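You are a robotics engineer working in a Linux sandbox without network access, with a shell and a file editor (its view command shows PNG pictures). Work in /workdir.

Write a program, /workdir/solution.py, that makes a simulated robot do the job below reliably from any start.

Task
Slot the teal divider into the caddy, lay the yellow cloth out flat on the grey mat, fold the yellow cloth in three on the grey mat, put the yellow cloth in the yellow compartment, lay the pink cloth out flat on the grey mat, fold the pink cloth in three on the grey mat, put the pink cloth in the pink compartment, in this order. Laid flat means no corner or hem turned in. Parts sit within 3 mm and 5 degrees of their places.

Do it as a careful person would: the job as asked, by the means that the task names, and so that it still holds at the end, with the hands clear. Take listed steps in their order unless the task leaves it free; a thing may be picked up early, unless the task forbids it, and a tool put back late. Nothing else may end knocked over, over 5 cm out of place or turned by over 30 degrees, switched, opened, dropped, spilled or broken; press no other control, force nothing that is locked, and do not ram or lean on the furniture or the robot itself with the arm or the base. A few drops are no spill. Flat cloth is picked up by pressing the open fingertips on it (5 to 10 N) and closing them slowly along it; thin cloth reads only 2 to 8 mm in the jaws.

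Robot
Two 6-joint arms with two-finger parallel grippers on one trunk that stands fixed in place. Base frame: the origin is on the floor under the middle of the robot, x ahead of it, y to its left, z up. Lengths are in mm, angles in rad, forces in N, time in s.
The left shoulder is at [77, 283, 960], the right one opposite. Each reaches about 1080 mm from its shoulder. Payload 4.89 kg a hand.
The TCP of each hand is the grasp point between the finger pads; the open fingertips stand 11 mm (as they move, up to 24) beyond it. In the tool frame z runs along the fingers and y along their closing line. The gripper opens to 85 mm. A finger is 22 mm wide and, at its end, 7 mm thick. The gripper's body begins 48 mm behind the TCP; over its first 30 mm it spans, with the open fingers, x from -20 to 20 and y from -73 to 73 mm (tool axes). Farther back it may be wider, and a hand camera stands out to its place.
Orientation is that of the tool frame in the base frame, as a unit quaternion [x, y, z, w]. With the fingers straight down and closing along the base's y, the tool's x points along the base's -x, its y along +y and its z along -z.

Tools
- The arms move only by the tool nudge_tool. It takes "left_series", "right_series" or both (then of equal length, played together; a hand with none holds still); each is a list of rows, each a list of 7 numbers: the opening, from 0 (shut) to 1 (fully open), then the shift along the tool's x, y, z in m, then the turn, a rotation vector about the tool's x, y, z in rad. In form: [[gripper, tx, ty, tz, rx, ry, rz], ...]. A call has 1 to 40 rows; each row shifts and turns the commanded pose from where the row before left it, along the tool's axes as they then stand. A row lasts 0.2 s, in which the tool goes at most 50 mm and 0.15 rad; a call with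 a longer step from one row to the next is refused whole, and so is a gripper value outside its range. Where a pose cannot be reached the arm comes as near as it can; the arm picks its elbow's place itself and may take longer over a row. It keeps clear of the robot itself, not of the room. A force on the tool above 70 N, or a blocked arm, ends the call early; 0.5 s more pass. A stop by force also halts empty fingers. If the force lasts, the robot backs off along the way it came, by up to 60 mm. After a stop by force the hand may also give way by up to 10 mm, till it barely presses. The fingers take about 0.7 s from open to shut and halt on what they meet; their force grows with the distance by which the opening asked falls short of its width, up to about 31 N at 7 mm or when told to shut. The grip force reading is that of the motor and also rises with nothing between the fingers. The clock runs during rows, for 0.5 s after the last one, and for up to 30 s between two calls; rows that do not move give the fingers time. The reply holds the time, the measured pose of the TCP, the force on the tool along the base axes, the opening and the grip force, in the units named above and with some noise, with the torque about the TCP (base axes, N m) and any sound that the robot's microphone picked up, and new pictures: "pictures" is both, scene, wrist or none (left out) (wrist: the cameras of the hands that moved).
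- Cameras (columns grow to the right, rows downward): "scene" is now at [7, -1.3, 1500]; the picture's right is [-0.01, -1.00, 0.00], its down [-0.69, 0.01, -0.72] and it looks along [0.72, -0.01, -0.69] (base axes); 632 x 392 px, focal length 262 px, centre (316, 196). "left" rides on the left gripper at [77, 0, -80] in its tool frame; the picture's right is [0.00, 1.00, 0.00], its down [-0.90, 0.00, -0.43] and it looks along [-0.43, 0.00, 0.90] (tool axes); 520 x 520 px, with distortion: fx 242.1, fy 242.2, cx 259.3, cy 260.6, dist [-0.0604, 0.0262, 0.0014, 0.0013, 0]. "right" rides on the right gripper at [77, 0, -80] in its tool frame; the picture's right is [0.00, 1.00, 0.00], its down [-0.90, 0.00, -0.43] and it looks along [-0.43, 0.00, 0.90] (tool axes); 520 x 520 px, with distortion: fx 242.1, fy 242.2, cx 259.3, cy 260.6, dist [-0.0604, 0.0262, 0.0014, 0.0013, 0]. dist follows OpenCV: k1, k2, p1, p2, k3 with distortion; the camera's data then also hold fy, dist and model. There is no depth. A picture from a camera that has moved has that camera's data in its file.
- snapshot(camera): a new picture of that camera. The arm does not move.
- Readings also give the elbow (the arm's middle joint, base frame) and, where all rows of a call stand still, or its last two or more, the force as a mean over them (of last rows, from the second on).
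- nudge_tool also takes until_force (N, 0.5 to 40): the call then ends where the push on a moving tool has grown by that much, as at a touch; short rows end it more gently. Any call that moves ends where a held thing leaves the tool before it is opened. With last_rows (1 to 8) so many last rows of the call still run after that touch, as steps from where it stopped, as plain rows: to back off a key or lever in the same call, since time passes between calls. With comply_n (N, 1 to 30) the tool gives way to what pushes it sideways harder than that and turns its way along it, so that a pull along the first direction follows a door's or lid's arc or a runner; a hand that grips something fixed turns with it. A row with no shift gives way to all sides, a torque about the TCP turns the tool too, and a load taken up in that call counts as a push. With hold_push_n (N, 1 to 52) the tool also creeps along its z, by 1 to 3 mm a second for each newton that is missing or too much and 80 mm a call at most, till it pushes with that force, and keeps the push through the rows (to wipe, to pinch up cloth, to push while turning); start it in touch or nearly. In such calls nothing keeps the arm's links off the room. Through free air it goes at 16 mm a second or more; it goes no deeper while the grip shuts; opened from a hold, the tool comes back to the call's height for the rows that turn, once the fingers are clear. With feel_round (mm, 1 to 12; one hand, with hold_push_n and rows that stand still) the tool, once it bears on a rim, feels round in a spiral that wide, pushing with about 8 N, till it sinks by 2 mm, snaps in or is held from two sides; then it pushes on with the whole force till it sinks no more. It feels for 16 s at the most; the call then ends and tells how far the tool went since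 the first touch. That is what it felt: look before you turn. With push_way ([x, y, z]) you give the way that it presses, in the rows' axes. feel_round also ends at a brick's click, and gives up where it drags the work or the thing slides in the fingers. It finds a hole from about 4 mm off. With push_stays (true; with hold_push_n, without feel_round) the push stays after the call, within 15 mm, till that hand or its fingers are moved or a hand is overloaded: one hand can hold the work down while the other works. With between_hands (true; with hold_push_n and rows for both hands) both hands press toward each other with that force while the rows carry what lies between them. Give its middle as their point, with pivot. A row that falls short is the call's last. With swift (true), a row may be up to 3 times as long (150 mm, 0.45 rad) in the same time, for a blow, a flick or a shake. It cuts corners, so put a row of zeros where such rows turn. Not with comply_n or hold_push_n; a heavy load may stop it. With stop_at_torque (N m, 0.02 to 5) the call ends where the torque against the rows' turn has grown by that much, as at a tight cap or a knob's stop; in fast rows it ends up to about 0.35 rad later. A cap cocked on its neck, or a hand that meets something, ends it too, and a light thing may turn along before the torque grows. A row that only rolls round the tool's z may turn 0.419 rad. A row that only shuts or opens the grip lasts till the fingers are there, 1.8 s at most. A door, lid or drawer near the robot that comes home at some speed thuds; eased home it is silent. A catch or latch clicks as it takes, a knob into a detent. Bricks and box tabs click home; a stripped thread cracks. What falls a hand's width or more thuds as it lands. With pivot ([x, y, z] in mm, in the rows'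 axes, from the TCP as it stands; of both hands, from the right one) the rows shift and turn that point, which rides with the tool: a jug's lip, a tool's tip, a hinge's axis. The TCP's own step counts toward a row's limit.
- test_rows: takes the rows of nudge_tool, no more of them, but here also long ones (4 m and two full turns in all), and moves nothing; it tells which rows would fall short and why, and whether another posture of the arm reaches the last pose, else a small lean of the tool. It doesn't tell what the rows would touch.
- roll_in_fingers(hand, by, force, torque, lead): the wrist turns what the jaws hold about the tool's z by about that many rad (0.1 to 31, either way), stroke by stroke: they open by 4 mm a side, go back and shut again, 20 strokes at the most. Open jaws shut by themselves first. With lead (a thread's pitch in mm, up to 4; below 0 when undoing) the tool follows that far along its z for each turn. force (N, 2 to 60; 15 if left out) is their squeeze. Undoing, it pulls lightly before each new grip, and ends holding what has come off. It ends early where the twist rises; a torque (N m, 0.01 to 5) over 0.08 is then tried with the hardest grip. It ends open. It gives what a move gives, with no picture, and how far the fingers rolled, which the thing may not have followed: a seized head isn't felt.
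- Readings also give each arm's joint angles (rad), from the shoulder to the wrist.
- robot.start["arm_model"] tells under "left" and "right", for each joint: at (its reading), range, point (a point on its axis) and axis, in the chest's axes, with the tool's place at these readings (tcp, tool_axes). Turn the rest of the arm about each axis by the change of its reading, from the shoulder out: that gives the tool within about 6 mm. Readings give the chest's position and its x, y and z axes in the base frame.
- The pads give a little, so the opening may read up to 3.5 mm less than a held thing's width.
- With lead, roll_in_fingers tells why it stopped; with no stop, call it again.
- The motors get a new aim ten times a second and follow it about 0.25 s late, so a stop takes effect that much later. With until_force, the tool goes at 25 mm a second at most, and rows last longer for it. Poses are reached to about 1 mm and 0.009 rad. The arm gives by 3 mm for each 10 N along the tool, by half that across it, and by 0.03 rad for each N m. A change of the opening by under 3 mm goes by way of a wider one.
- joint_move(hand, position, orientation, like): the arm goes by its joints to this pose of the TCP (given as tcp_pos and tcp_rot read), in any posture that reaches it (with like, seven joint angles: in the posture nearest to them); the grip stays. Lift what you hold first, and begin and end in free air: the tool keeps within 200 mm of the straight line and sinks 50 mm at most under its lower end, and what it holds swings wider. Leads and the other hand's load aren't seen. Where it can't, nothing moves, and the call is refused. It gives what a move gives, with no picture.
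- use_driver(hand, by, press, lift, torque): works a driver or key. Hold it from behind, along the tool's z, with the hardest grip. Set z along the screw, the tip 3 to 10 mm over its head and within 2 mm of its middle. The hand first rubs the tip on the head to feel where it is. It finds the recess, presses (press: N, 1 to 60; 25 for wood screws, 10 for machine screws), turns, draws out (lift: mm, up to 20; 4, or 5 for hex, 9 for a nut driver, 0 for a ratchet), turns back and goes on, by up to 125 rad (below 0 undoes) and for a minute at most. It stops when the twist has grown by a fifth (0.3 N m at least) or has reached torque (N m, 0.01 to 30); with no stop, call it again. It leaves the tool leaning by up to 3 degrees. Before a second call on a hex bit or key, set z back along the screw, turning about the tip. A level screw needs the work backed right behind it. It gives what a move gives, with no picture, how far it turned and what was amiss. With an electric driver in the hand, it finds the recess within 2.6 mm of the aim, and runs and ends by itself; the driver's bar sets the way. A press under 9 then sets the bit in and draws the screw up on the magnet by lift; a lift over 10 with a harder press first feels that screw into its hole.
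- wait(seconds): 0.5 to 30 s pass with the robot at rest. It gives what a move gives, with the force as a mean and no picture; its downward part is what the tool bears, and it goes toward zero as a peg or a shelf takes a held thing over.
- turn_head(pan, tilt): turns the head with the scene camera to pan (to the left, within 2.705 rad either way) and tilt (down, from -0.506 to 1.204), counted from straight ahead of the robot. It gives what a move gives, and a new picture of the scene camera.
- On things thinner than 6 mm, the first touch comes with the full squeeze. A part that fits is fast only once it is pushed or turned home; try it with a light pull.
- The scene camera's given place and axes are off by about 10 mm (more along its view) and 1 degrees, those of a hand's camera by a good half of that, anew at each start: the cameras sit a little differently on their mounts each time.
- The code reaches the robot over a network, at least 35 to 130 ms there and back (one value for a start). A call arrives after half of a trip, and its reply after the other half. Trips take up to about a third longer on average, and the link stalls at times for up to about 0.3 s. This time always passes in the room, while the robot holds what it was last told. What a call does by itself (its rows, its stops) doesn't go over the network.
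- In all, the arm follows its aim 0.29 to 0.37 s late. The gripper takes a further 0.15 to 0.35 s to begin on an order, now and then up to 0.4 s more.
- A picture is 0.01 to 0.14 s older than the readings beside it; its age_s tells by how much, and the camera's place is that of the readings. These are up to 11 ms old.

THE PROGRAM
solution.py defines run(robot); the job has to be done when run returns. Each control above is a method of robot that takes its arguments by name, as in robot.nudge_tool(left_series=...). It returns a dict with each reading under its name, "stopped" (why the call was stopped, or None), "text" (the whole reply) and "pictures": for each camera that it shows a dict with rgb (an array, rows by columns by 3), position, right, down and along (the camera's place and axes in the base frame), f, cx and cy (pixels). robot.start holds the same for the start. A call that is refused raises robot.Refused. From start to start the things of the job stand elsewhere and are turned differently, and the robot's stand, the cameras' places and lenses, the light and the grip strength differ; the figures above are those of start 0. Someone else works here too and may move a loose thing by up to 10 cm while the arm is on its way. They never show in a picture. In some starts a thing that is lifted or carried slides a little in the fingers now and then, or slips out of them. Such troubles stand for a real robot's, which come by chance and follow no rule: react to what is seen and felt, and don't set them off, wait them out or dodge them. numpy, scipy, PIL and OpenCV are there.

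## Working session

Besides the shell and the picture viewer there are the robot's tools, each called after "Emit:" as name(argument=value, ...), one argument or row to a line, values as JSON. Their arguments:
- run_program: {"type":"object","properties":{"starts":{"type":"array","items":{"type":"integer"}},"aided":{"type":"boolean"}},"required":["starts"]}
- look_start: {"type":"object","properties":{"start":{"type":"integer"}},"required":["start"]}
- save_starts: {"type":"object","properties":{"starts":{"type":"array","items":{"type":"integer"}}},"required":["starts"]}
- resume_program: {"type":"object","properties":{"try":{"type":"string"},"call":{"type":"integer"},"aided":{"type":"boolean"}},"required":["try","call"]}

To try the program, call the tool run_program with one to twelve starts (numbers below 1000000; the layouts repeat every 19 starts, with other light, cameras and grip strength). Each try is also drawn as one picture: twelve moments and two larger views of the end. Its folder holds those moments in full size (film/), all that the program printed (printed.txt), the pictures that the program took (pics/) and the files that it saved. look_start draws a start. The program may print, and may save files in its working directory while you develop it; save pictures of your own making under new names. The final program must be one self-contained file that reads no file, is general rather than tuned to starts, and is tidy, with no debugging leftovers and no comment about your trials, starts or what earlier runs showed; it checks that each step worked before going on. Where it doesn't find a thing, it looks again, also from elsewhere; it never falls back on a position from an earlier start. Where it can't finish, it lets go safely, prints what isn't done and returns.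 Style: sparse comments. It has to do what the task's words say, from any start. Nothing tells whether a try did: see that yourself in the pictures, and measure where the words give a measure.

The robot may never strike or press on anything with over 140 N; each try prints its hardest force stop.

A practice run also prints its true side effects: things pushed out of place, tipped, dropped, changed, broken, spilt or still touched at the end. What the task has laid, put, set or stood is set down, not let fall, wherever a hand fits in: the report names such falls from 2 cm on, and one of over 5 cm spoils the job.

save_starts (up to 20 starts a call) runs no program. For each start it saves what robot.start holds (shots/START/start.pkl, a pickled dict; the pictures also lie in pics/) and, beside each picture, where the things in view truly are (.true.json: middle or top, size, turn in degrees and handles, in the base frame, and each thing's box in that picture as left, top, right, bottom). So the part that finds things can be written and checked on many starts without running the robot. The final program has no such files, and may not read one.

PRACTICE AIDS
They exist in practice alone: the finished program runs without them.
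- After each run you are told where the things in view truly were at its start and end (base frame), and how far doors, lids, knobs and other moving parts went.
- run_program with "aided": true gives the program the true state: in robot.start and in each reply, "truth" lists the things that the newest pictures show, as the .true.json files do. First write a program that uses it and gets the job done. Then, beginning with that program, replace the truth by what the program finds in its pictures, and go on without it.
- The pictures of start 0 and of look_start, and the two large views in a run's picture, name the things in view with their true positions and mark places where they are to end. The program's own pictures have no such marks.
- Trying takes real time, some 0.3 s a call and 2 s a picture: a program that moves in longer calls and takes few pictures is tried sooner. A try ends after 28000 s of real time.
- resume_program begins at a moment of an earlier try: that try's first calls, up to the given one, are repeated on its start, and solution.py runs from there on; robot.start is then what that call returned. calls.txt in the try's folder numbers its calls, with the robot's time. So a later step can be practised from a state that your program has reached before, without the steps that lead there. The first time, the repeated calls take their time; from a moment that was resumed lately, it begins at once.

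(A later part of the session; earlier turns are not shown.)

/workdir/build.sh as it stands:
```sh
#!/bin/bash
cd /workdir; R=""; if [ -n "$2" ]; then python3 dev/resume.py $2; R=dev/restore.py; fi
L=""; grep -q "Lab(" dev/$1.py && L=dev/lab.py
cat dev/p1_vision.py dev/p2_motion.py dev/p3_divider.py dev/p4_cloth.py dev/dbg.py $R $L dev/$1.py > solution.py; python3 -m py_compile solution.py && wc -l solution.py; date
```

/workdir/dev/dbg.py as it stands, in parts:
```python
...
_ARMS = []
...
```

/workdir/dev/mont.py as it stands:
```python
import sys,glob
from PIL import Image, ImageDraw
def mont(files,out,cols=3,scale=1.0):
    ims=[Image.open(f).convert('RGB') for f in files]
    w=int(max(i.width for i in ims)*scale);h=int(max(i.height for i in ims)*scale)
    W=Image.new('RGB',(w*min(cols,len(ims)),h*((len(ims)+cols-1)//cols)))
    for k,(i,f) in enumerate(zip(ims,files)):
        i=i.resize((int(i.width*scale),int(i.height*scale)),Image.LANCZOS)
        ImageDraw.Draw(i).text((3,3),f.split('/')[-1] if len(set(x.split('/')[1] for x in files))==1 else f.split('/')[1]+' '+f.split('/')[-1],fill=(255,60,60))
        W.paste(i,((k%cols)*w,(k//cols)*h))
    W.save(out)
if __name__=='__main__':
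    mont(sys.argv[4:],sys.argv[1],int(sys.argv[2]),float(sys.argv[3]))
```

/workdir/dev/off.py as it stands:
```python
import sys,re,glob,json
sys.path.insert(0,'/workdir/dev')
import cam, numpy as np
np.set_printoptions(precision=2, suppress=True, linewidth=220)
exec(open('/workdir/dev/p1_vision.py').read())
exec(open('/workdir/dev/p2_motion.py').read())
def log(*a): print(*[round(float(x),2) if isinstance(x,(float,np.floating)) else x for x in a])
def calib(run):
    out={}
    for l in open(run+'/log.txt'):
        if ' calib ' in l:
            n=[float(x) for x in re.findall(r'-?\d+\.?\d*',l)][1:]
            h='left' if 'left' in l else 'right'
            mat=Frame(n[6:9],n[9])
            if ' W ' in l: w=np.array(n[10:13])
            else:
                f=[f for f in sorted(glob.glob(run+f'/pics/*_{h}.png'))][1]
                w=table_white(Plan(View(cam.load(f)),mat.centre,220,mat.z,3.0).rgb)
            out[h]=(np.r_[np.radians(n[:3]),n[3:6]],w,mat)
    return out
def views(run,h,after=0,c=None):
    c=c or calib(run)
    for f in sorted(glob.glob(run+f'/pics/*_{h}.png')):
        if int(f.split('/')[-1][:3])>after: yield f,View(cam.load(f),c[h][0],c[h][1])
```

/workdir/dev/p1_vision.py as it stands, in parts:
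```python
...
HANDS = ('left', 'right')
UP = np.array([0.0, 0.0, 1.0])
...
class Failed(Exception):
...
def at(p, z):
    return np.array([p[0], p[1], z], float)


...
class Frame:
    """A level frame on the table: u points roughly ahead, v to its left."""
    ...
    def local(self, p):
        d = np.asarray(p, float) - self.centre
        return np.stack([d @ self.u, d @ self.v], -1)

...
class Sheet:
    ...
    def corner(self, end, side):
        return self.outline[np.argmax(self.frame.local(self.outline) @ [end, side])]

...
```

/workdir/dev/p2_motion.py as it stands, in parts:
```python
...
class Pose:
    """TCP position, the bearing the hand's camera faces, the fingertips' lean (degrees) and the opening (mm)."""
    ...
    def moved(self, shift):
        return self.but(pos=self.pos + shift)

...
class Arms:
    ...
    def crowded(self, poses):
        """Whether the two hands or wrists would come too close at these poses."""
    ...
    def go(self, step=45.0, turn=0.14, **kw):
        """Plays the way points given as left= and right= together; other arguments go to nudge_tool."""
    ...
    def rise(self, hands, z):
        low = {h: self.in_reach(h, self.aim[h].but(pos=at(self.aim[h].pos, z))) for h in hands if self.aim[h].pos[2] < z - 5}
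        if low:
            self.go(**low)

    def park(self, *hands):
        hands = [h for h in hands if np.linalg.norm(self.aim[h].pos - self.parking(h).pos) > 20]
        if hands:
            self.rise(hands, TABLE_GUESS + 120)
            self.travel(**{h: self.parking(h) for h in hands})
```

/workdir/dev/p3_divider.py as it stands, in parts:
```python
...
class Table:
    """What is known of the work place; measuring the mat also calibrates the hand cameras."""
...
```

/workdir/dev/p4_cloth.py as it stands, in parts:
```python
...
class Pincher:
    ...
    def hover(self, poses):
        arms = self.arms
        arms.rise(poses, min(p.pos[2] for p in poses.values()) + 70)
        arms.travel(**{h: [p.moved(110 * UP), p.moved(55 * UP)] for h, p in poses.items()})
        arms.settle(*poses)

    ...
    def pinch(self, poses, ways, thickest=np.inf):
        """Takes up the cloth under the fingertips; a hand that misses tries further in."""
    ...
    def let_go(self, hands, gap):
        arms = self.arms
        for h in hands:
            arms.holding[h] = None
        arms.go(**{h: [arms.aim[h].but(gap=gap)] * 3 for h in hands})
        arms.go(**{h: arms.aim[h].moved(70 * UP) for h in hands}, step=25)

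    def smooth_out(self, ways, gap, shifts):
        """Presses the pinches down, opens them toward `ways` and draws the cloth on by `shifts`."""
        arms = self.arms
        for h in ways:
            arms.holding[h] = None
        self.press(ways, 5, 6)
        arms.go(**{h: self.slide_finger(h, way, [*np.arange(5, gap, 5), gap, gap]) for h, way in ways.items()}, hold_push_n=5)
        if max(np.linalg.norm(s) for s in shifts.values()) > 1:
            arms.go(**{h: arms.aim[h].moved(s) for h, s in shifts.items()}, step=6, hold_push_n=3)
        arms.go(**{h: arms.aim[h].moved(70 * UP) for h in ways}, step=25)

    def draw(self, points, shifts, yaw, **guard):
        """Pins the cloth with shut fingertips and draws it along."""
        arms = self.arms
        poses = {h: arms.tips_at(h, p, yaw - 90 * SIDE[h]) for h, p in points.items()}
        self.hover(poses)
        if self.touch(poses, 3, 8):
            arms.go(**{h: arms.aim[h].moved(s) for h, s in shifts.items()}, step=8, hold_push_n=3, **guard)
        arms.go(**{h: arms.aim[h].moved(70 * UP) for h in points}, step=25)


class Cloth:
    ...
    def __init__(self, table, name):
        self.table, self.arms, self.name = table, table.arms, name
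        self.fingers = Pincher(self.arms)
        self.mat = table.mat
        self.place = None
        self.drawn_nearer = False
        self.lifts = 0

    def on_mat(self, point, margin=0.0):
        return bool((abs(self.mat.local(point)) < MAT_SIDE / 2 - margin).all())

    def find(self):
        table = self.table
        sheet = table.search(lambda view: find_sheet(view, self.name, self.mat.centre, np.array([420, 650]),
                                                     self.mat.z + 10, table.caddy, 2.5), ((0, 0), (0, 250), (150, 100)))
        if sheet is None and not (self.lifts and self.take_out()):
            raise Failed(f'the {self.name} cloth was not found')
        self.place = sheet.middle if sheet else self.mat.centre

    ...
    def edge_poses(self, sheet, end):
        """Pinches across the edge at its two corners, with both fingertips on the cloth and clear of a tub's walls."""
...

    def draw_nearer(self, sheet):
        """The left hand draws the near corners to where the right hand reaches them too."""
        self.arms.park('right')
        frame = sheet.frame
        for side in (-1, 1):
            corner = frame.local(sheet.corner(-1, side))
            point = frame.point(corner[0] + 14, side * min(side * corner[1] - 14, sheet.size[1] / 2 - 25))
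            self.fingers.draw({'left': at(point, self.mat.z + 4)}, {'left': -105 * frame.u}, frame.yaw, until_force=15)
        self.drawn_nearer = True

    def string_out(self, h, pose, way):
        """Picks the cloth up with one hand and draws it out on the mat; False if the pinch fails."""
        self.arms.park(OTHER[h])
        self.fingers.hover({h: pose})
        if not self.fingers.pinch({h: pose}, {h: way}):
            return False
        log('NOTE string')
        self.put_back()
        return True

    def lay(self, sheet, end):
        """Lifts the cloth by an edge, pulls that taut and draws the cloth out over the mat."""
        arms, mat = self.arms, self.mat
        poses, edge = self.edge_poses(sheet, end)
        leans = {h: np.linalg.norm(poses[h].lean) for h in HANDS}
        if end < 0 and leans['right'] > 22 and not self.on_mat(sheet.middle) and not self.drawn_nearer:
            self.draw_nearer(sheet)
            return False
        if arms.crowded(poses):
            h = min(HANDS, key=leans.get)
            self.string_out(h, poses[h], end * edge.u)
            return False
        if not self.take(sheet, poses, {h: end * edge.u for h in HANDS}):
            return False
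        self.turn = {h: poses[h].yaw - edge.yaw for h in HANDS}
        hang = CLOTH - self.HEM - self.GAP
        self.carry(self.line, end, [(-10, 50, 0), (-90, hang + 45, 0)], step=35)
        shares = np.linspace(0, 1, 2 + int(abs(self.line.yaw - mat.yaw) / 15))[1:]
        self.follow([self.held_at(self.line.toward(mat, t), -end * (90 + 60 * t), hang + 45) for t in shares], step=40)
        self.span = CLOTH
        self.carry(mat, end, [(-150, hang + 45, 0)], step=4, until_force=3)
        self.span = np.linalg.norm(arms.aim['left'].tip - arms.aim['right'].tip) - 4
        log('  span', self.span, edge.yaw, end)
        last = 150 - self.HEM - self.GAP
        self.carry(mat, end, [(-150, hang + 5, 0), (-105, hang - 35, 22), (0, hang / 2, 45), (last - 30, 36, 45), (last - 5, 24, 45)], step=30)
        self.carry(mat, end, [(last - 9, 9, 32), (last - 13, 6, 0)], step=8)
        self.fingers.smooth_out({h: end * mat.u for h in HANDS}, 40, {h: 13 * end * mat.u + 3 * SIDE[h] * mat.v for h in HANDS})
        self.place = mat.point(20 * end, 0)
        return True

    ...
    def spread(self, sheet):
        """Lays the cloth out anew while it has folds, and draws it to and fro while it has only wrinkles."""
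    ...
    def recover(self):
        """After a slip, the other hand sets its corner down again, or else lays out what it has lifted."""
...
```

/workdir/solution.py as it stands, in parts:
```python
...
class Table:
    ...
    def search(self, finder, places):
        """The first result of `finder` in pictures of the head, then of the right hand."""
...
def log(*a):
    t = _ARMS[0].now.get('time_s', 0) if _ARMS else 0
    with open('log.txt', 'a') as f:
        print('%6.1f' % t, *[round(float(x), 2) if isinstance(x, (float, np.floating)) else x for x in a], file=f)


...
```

View /workdir/runs/034_start129/film.png

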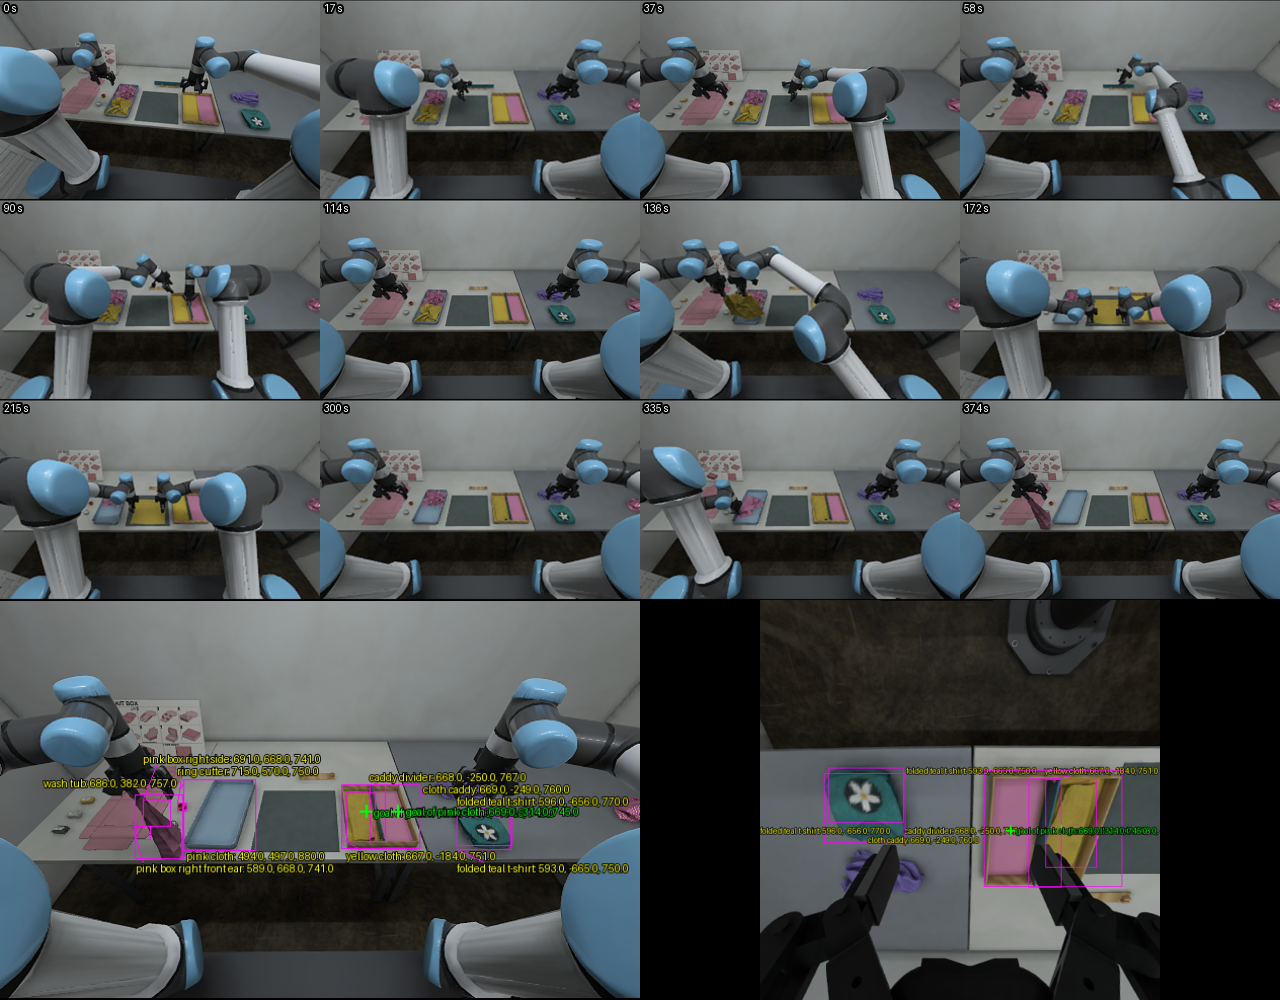

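```bash
cd /workdir; for f in runs/0{2,3}*_start*/log.txt; do awk -v f=$f '/take right/{t=1; next} t&&/touch \[[-0-9. ]*\] \[\(array\(\[[^)]*\), \[[^)]*\)\]$/{printf "%s %s %s %s\n", f, $1,$3,$4; next} /limit at 70/&&t{print "   STOP70", $1, $6} /SHEET|unmoved/{t=0}' $f; done | awk '{print}' | cut -c6-60 | paste - - | head -70; python3 dev/mont.py v/a.png 4 0.8 runs/034_start{114,129,131,117}/top0[79]_pink.png runs/034_start{114,131,117,121}/top{10,08}_pink.png 2>&1 | tail -1
```

```text
020_start31/log.txt 419.8 [0.97] [(array([-0.2,	020_start31/log.txt 430.9 [1.07] [(array([-0.3,
020_start31/log.txt 468.6 [0.97] [(array([-0.2,	020_start31/log.txt 479.8 [0.77] [(array([-0.1,
021_start45/log.txt 322.2 [0.38] [(array([-0.3,	021_start45/log.txt 334.4 [0.38] [(array([-0.4,
021_start50/log.txt 420.3 [0.28] [(array([-0.1,	021_start50/log.txt 431.8 [0.28] [(array([-0.4,
023_start64/log.txt 308.5 [1.08] [(array([-0.2,	023_start64/log.txt 321.2 [0.77] [(array([-0.4,
023_start74/log.txt 345.9 [1.21] [(array([	023_start74/log.txt 358.5 [1.21] [(array([-0.3,
031_start102/log.txt 306.1 [2.31] [(array([-0.1,	031_start102/log.txt 319.2 [2.41] [(array([-0.4,
031_start107/log.txt 633.2 [1.87] [(array([-0.5,	031_start107/log.txt 646.0 [1.87] [(array([
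031_start110/log.txt 310.9 [1.56] [(array([-0.1,	031_start110/log.txt 323.9 [1.46] [(array([-0.2,
031_start112/log.txt 322.0 [-0.54] [(array([-0.4,	OP70 322.9 2
031_start112/log.txt 332.2 [1.76] [(array([-0.5,	031_start95/log.txt 645.2 [1.1] [(array([-0.3,
031_start95/log.txt 658.0 [1.3] [(array([-0.3,	031_start98/log.txt 399.6 [0.44] [(array([-0.1,
031_start98/log.txt 412.2 [0.34] [(array([-0.2,	034_start114/log.txt 336.1 [0.25] [(array([-0.6,
OP70 341.9 2	034_start114/log.txt 351.2 [1.95] [(array([
034_start117/log.txt 283.1 [0.76] [(array([-0.4,	034_start117/log.txt 297.6 [0.66] [(array([-0.1,
034_start121/log.txt 298.2 [1.19] [(array([-0.3,	034_start121/log.txt 312.9 [0.89] [(array([-0.2,
034_start126/log.txt 879.3 [0.05] [(array([-0.5,	034_start126/log.txt 893.8 [0.15] [(array([-0.1,
034_start129/log.txt 319.6 [-0.53] [(array([-0.4,	OP70 320.7 2
034_start129/log.txt 330.4 [3.17] [(array([-0.1,	034_start131/log.txt 359.8 [-1.45] [(array([-0.5,
OP70 361.0 3	034_start131/log.txt 370.8 [-1.05] [(array([-0.8,
FileNotFoundError: [Errno 2] No such file or directory: 'runs/034_start114/top08_pink.png'
```

```bash
cd /workdir; cat > dev/t_pierce.py <<'E'
import cv2,numpy as np,glob
ims=[]
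for r,s,n in (('034',114,9),('034',129,9),('034',131,9),('031',112,9),('034',117,7),('034',121,7),('034',126,30),('034',117,8)):
    im=cv2.imread(f'runs/{r}_start{s}/top{n:02d}_pink.png')[110:410,110:410]
    im=cv2.resize(im,None,fx=1.3,fy=1.3,interpolation=cv2.INTER_CUBIC); cv2.putText(im,f'{s} #{n}',(5,20),0,0.6,(0,0,0),2); ims.append(im)
cv2.imwrite('v/a.png',np.vstack([np.hstack(ims[:4]),np.hstack(ims[4:])]))
E
python3 dev/t_pierce.py; grep -n "nudge" runs/034_start129/calls.txt | awk '$0 ~ / 31[0-9]\.| 32[0-9]\./' | cut -c1-220; sed -n 1,5p runs/034_start129/calls.txt
```

```text
157:157 313.3 s nudge_tool
158:158 314.5 s nudge_tool
159:159 317.2 s nudge_tool
160:160 319.6 s nudge_tool
161:161 320.7 s nudge_tool
162:162 322.1 s nudge_tool
163:163 324.0 s nudge_tool
164:164 325.2 s nudge_tool
165:165 328.0 s nudge_tool
1 2.2 s nudge_tool
2 3.3 s turn_head
3 3.5 s snapshot
4 7.0 s nudge_tool
5 7.3 s snapshot
```

View /workdir/v/a.png

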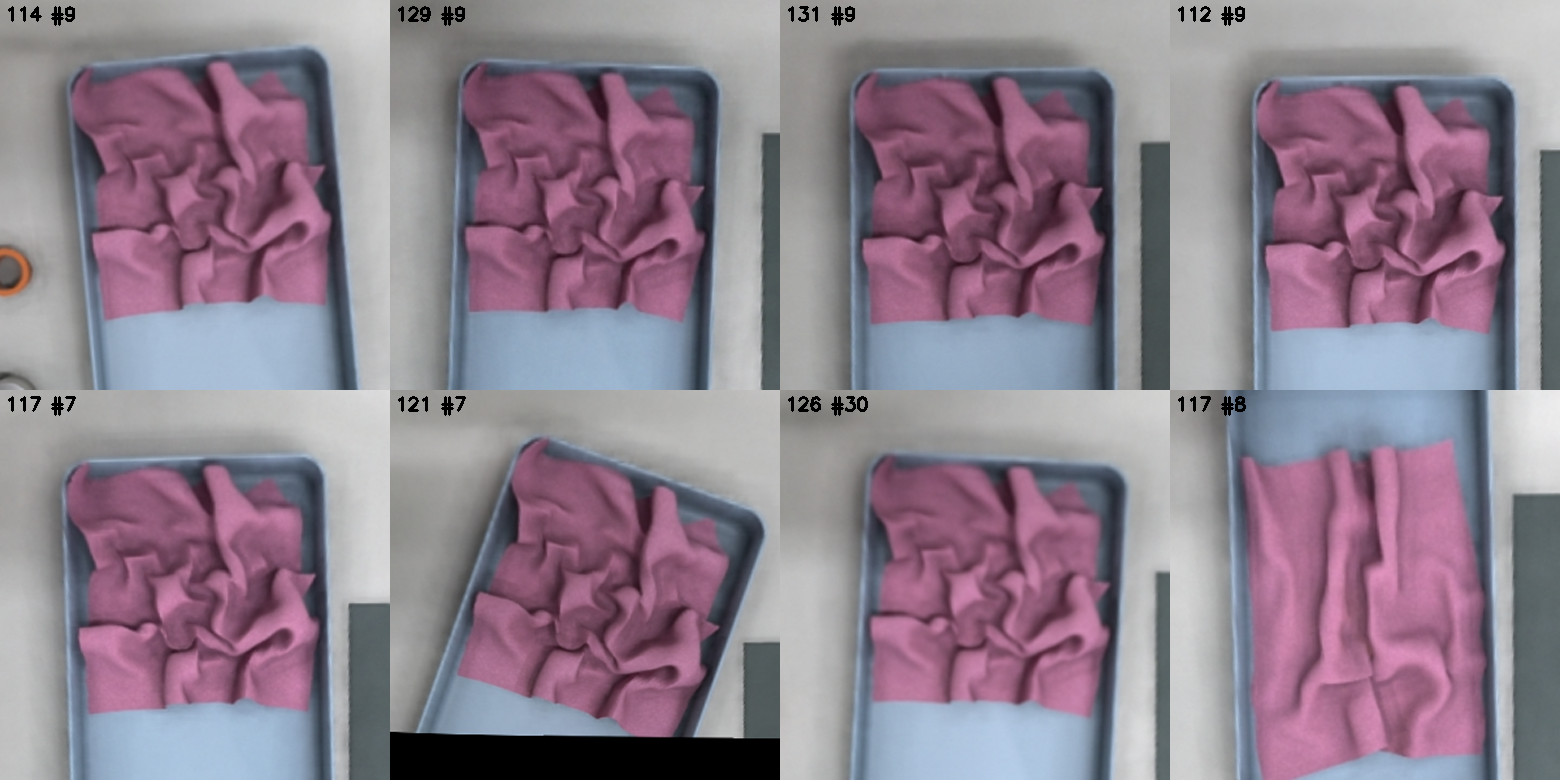

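```bash
cd /workdir; ls -d runs/* | sed 's/_start.*//' | sort | uniq -c | tr '\n' ' '; echo; grep -l draw_nearer runs/*/solution.py | sed 's/_start.*//' | sort -u | tr '\n' ' '; echo; python3 - <<'E'
import glob,re,numpy as np
for f in sorted(glob.glob('runs/0[123]*_start*/log.txt')):
    L=open(f).read().splitlines()
    for i,l in enumerate(L):
        m=re.search(r'take right \[(.*?)\] (\d+) (\S+) \[(.*?)\]',l)
        if m:
            lean=np.linalg.norm(np.array(m[4].split(),float)); p=np.array(m[1].split(),float)
            if lean>17 and p[2]>746:
                nxt=[]
                for k in L[i+1:i+16]:
                    w=k.split()
                    if w[1] in('pinched','LOST','span'): nxt.append(' '.join(w[1:]))
                    if w[1]=='touch': nxt.append(k[k.index('touch'):k.index(']')+1])
                    if w[1]=='SHEET': nxt.append(k[k.index('side'):k.index('sides')]); break
                print(f[5:-8],round(lean),m[2],m[3],*nxt)
E
```

```text
      1 runs/002       1 runs/003       1 runs/004       4 runs/005       1 runs/006       4 runs/007       8 runs/008       5 runs/009       5 runs/010       4 runs/011       4 runs/012       1 runs/013       1 runs/014       1 runs/015       1 runs/016       8 runs/017       8 runs/018      12 runs/019       8 runs/020      12 runs/021      12 runs/022      12 runs/023       1 runs/028      12 runs/029       5 runs/030      12 runs/031       1 runs/032      12 runs/033      12 runs/034 
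runs/020 runs/021 runs/022 runs/023 runs/028 runs/029 runs/030 runs/031 runs/032 runs/033 runs/034 
012_start12 22 0 74.07 pinched [31.9, 0.0] pinched [0.8, 0.0]
012_start12 22 0 75.0 pinched [0.8, 0.0]Traceback (most recent call last):
  File "<stdin>", line 14, in <module>
ValueError: substring not found
```

```bash
cd /workdir; python3 - <<'E'
import glob,re,numpy as np
for f in sorted(glob.glob('runs/0[123]*_start*/log.txt')):
    if f[5:8]<'017': continue
    L=open(f).read().splitlines()
    for i,l in enumerate(L):
        m=re.search(r'take right \[(.*?)\] (\d+) (\S+) \[(.*?)\]',l)
        if m:
            lean=np.linalg.norm(np.array(m[4].split(),float)); p=np.array(m[1].split(),float)
            if lean>15 and p[2]>746:
                nxt=[]
                for k in L[i+1:i+16]:
                    w=k.split()
                    if w[1] in('LOST','span'): nxt.append(' '.join(w[1:3]))
                    if w[1]=='pinched': nxt.append('p'+str(re.findall(r'\d+\.\d+',k)[1:]))
                    if w[1]=='touch': nxt.append(k[k.index('touch')+5:k.index(']')+1])
                    if w[1]=='SHEET': nxt.append(k[k.index('side'):][:36]); break
                print(f[5:-8],round(lean),m[2],m[3],*nxt)
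E
```

```text
019_start0 20 12 97.09  [0.94 4.53] p['2.3', '2.0'] span 180.14 side 251 sq [0.97 0.97 0.77 0.91] en
019_start12 22 16 74.07  [1.52 4.97] p['2.1', '1.9'] span 176.19 side 240 sq [0.97 0.95 0.83 0.87] en
019_start13 28 24 73.34  [0.51 5.18] p['2.2', '1.8'] span 132.42 side 198 sq [0.78 0.94 0.96 0.91] en
019_start2 18 10 85.35  [2.03 5.29] p['8.7', '2.7'] span 152.48 side 205 sq [0.8  0.95 0.96 0.88] en
019_start6 20 12 78.2  [1.06 5.1 ] p['1.7', '7.9'] span 144.92 side 209 sq [0.77 0.95 0.94 0.89] en
020_start31 26 26 73.77  [1.02 5.75] p['2.0', '1.6'] span 146.6 side 215 ang [102, 98, 91, 127] side
020_start31 42 20 69.71  [0.97]  [1.07] side 204 ang [111, 90, 94, 90] sides
020_start31 60 28 86.59  [ 98.92 149.86] side 204 ang [111, 90, 81, 90] sides
020_start31 20 8 90.0  [0.97]  [0.77] side 205 ang [148, 115, 83, 86] side
020_start31 38 36 59.05  [1.02 7.56] p['2.0', '2.4'] span 127.82 side 216 ang [111, 115, 95, 90] side
021_start38 18 20 82.39  [1.76 4.94] p['2.1', '1.9'] span 170.3 side 235 ang [95, 94, 73, 88] sides 
021_start44 18 6 82.54  [0.25 3.43] p['2.2', '1.9'] span 177.64 side 211 ang [109, 94, 87, 94] sides
021_start45 16 18 72.54  [0.93 3.44] p['2.1', '1.6'] span 172.75 side 250 ang [102, 94, 79, 141] side
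021_start45 24 8 69.24  [0.38]  [0.38] side 201 ang [110, 86, 85, 90] sides
021_start50 26 26 74.08  [0.33 3.98] p['2.4', '1.3'] span 170.62 side 249 ang [94, 91, 83, 116] sides
021_start50 40 28 55.89  [0.28]  [0.28] side 199 ang [106, 90, 69, 93] sides
021_start50 16 4 94.59  [0.23 3.45] p['2.0', '1.9'] span 182.94 side 248 ang [106, 92, 91, 90] sides
021_start55 22 20 92.79  [ 2.23 17.63] side 158 ang [142, 86, 90, 107] side
023_start57 18 22 81.82  [0.82 3.75] p['2.3', '1.2']  [4.08] p['2.1'] span 172.2 side 238 ang [98, 94, 87, 128] sides
023_start64 16 16 72.94  [1.23 3.98] p['2.0', '1.8'] span 174.42 side 251 ang [98, 95, 90, 144] sides
023_start64 30 10 75.8  [1.08]  [0.77] side 199 ang [102, 90, 86, 93] sides
023_start69 26 26 74.08  [0.96 4.62] p['3.6', '2.2'] span 182.22 side 251 ang [102, 90, 73, 142] side
023_start70 20 10 85.77  [1.12 4.78] p['2.2', '1.6'] span 195.56 side 243 ang [103, 99, 87, 94] sides
023_start74 22 20 92.79  [1.36 5.43] p['2.1', '2.0'] span 163.06 side 243 ang [99, 90, 90, 102] sides
023_start74 28 20 60.0  [1.21]  [1.21] side 201 ang [109, 90, 64, 91] sides
031_start100 20 8 95.47  [0.76 3.51] p['2.0', '2.2'] span 199.8 side 244 ang [106, 98, 83, 94] sides
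031_start102 16 16 73.33  [2.56 5.46] p['2.0', '1.8'] span 175.5 side 251 ang [94, 90, 86, 117] sides
031_start102 24 8 67.6  [2.31]  [2.41] side 202 ang [108, 91, 83, 94] sides
031_start104 20 6 93.81  [0.36 3.34] p['2.0', '2.3'] span 198.11 side 246 ang [115, 98, 90, 90] sides
031_start107 26 26 74.38  [2.02 5.69] p['2.0', '1.4'] span 170.67 side 236 ang [129, 94, 82, 106] side
031_start107 38 24 56.92  [1.87]  [1.87] side 201 ang [116, 91, 65, 94] sides
031_start107 16 2 96.57  [2.22 4.82] p['2.1', '2.0'] span 202.16 side 243 ang [111, 77, 95, 95] sides
031_start110 24 10 87.59  [1.56]  [1.46] side 200 ang [115, 90, 69, 94] sides
031_start112 16 20 77.48  [1.11 3.92] p['1.9', '1.6'] span 165.4 side 247 ang [94, 95, 75, 174] sides
031_start112 32 16 73.96  [-0.54]  [1.76] side 164 ang [99, 90, 86, 92] sides 
031_start112 24 18 59.68  [1.01 4.95] p['1.6', '1.7'] span 182.11 side 239 ang [98, 95, 90, 90] sides 
031_start95 18 22 82.16  [1.45 4.49] p['1.6', '1.5'] span 170.57 side 249 ang [99, 95, 94, 131] sides
031_start95 30 20 63.47  [1.1]  [1.3] side 201 ang [115, 90, 78, 90] sides
031_start98 22 20 94.02  [0.49 3.92] p['2.0', '1.5'] span 172.43 side 249 ang [95, 90, 82, 118] sides
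031_start98 34 18 76.04  [0.44]  [0.34] side 201 ang [112, 90, 69, 92] sides
033_start50 26 26 74.08  [1.44 5.01] p['2.2', '2.1'] span 167.33 side 248 ang [94, 90, 87, 89] sides 
033_start74 22 22 92.49  [2.14 5.81] p['2.0', '1.5'] span 161.04 side 234 ang [98, 90, 78, 118] sides
033_start95 18 22 82.16  [1.33 3.57] p['1.7', '1.9'] span 168.82 side 246 ang [98, 90, 78, 103] sides
034_start114 18 22 83.04  [1.6  5.05] p['1.9', '1.6'] span 167.42 side 246 ang [97, 94, 94, 126] sides
034_start114 30 22 64.09  [0.25]  [1.95] side 184 ang [111, 95, 155, 92] side
034_start117 16 20 78.73  [0.91 3.33] p['2.4', '1.8'] span 174.72 side 251 ang [98, 94, 86, 123] sides
034_start117 30 22 61.03  [0.76]  [0.66] side 202 ang [115, 92, 71, 90] sides
034_start121 16 18 73.03  [1.14 3.86] p['2.1', '1.9'] span 176.47 side 254 ang [94, 94, 90, 111] sides
034_start121 28 12 73.07  [1.19]  [0.89] side 199 ang [111, 90, 74, 95] sides
034_start124 22 10 70.47  [1.2  5.32] p['2.4', '1.9'] LOST ['left'] side 155 ang [83, 146, 124, 90] side
034_start126 26 26 74.06  [0.3  5.29] p['2.3', '1.6'] span 166.72 side 247 ang [94, 95, 86, 125] sides
034_start126 40 26 55.47  [0.05]  [0.15] side 200 ang [111, 94, 94, 94] sides
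034_start126 16 4 93.12  [0.3  3.24] p['1.9', '1.7'] span 187.7 side 244 ang [82, 94, 90, 102] sides
034_start127 20 10 86.11  [1.57 5.19] p['1.9', '1.6'] span 196.8 side 249 ang [101, 102, 90, 98] side
034_start129 24 6 87.17  [-0.53]  [3.17]
034_start131 22 20 92.77  [0.3  4.11] p['1.8', '1.9'] span 171.05 side 249 ang [98, 90, 90, 130] sides
034_start131 32 20 73.98  [-1.45]  [-1.05] side 285 ang [95, 90, 75, 108] sides
034_start131 60 34 90.65  [215.46 192.83]
```

```bash
cd /workdir; ls runs/034_start131/pics | tail -32 | grep png | tr '\n' ' '; python3 dev/mont.py v/a.png 3 0.9 runs/034_start131/top10_pink.png runs/034_start131/top09_pink.png $(ls runs/034_start131/pics/*_scene.png | tail -1); cat dev/t_col.py | head -40
```

```text
247_left.png 251_right.png 258_left.png 261_scene.png 262_scene.png 263_scene.png 264_scene.png 266_left.png 269_left.png 271_scene.png 272_scene.png 273_scene.png 274_scene.png 276_left.png 278_left.png 280_left.png exec(open('/workdir/dev/off.py').read())
import glob,os,pickle
from collections import defaultdict
def log(*a): pass
stats=defaultdict(list); W=[]; bad=[]
for d in sorted(glob.glob('shots/*')):
    st=pickle.load(open(d+'/start.pkl','rb'))
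    T={}
    for c in ('scene','left','right'):
        for t in json.load(open(d+f'/pics/000_{c}.true.json'))['things']: T[t['name']]=t
    mat=Frame(T['grey mat']['top'],0)
    for c in ('scene','left','right'):
        v=View(st['pictures'][c])
        w=table_white(Plan(v,mat.centre,260 if c=='scene' else 220,mat.z,3.0).rgb) if c=='scene' else table_white(Plan(v,(750,0),np.array([450,600]),740,3.).rgb)
        W.append((d,c,*np.log(w[[0,2]]/w[1]),w.max()))
        if c=='scene':
            m=rough_mat(v)
            if m is None or np.linalg.norm(m.centre-mat.centre)>50: bad.append((d,'mat',m and m.centre-mat.centre))
        v=View(st['pictures'][c],white=w)
        if c=='scene':
            cad=rough_caddy(v,mat.centre)
            if cad is None: bad.append((d,'caddy'))
            if rough_board(v,mat.centre,767,520) is None: bad.append((d,'board'))
            for n in ('yellow','pink'):
                s=find_sheet(v,n,mat.centre,np.array([420,650]),752,Frame(mat.point(5,-325,3),0),2.5)
                if s is None or np.linalg.norm(s.frame.centre-T[n+' cloth']['centre'])>70: bad.append((d,n))
        for n,key in (('yellow cloth','centre'),('pink cloth','centre'),('grey mat','top'),('yellow compartment','top'),('pink compartment','top'),('caddy divider','centre')):
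            if n not in T: continue
            pl=Plan(v,T[n][key],25 if 'div' not in n else 14,T[n][key][2],2.)
            px=pl.rgb.reshape(-1,3); uv=v.project(T[n][key])
            if not(10<uv[0]<v.rgb.shape[1]-10 and 10<uv[1]<(280 if c!='scene' else 380)): continue
            r,b,l=tones(px)
            if np.median(l)<0.15: continue
            name={'grey':'mat','caddy':'teal'}.get(n.split()[0],n.split()[0])
            stats[n,c!='scene'].append((np.median(r),np.median(b),np.median(l),coloured(px,name).mean()))
A=np.array([w[2:] for w in W]); print('white',np.percentile(A,[0,2,10,50,90,98,100],axis=0).T)
print([(w[0][6:],w[1],round(w[2],2),round(w[3],2),int(w[4])) for w in W if abs(w[2])>0.25 or abs(w[3])>0.25 or w[4]>245 or w[4]<110])
for k,v in sorted(stats.items()): print(k,len(v),np.percentile(np.array(v),[0,5,50,95,100],axis=0).T.round(2).tolist())
print(bad)
```

View /workdir/v/a.png

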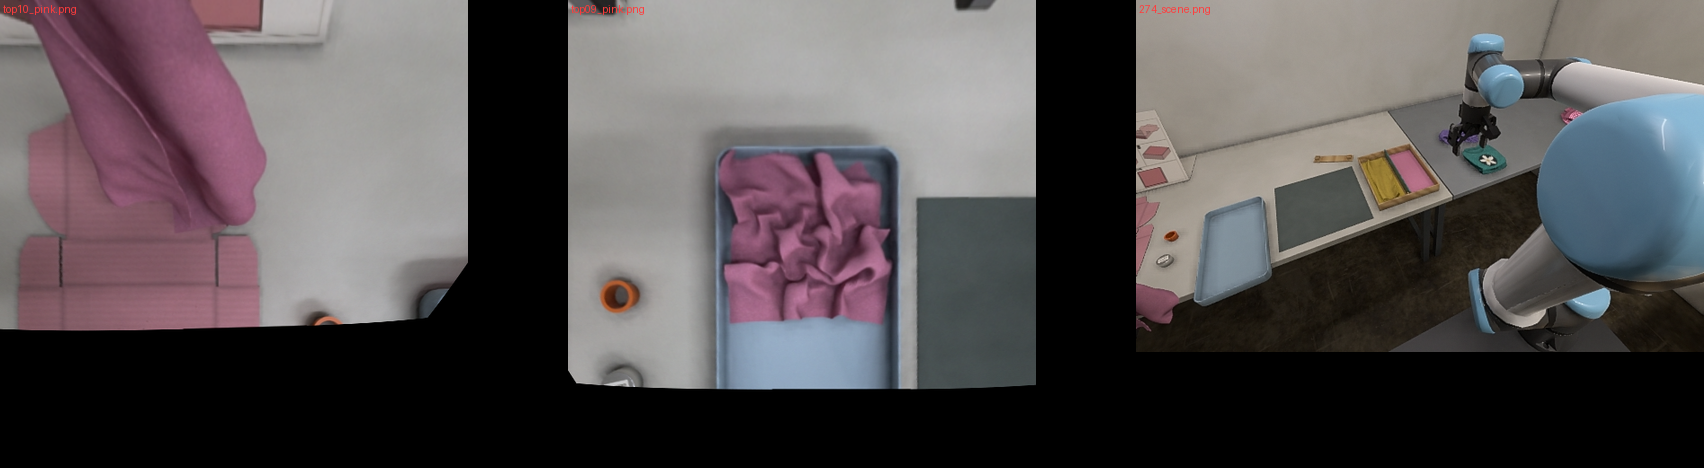

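```bash
cd /workdir; python3 - <<'E'
p='dev/p4_cloth.py'; s=open(p).read()
def rep(a,b,cnt=1):
    global s
    assert s.count(a)==cnt,(a,s.count(a))
    s=s.replace(a,b)
a=s.index('    def draw_nearer'); b=s.index('    def string_out')
s=s[:a]+'''    def bring_nearer(self, sheet):
        """The left hand moves the near corners to where the right hand reaches them too."""
        arms, frame = self.arms, sheet.frame
        arms.park('right')
        self.brought_nearer = True
        for side in (-1, 1):
            u, v = frame.local(sheet.corner(-1, side))
            point = frame.point(u + self.HEM + self.GAP / 2, side * min(side * v - 15, sheet.size[1] / 2 - 25))
            pose = {'left': self.fingers.pose('left', at(point, self.mat.z + 4), frame.yaw - 90, self.GAP)}
            self.fingers.hover(pose)
            if self.fingers.pinch(pose, {'left': -frame.u}):
                arms.go(left=[arms.aim['left'].moved(z * UP - 115 * frame.u) for z in (0, -7)], step=12)
                self.fingers.let_go(pose, self.GAP)

'''+s[b:]
rep("        self.drawn_nearer = False\n        self.lifts = 0\n","        self.brought_nearer = False\n        self.failed_lays = self.lifts = 0\n")
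rep('''        if end < 0 and leans['right'] > 22 and not self.on_mat(sheet.middle) and not self.drawn_nearer:
            self.draw_nearer(sheet)
            return False
        if arms.crowded(poses):
            h = min(HANDS, key=leans.get)
            self.string_out(h, poses[h], end * edge.u)
            return False
''','''        if end < 0 and leans['right'] > FAR and not self.on_mat(sheet.middle) and not self.brought_nearer:
            self.bring_nearer(sheet)
            return False
        self.failed_lays += 1
        if arms.crowded(poses) or self.failed_lays % 3 == 0:
            h = min(HANDS, key=leans.get)
            self.string_out(h, poses[h], end * edge.u)
            return False
''')
rep("        self.place = mat.point(20 * end, 0)\n        return True","        self.place, self.failed_lays = mat.point(20 * end, 0), 0\n        return True")
rep(", hold_push_n=3, **guard)",", hold_push_n=3)")
rep("yaw, **guard)","yaw)")
rep("np.array([420, 650]),\n                                                     self.mat.z + 10","np.array([420, 520]),\n                                                     self.mat.z + 10")
open(p,'w').write(s)
E
cat > dev/e24.py <<'E'

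FAR = 99


def run(robot):
    arms = Arms(robot); _ARMS.append(arms)
    table = Table(arms)
    table.caddy, table.yellow_side = Frame(table.mat.point(5, -325, 3), 0), 1
    look = Cloth.look

    def capped(self):
        if arms.now['time_s'] > 330:
            raise Failed('time')
        return look(self)
    Cloth.look = capped
    try:
        y = Cloth(table, 'yellow')
        sheet = y.look()
        poses, edge = y.edge_poses(sheet, -1)
        arms.park('left')
        y.fingers.hover({'right': poses['right']})
        y.fingers.pinch({'right': poses['right']}, {'right': -edge.u})
        arms.rise(['right'], 1130)
        arms.go(right=[Pose(table.caddy.point(0, 0, z), 0, gap=0) for z in (385, 90)], step=30)
        y.fingers.let_go(['right'], 40)
        c = Cloth(table, 'pink')
        log('NOTE begin', arms.now['time_s'])
        while True:
            try:
                c.spread(c.look())
                log('NOTE flat', arms.now['time_s'])
                break
            except Slipped:
                c.recover()
    except (Failed, Slipped) as e:
        log('FAILED', e)
E
./build.sh e24; python3 dev/mock.py 0 | cut -c1-100; python3 -c "
for l in (0,3,12,17,7,15): print(l,[l+19*k for k in range(7,11)])"
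```

```text
1733 solution.py
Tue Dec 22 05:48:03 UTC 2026
0 lay: clr 43 reach 8 wx 128 | store: clr 77 reach 3 wx 123 | lay: clr 60 reach 0 wx 152 | relay: cl
0 [133, 152, 171, 190]
3 [136, 155, 174, 193]
12 [145, 164, 183, 202]
17 [150, 169, 188, 207]
7 [140, 159, 178, 197]
15 [148, 167, 186, 205]
```

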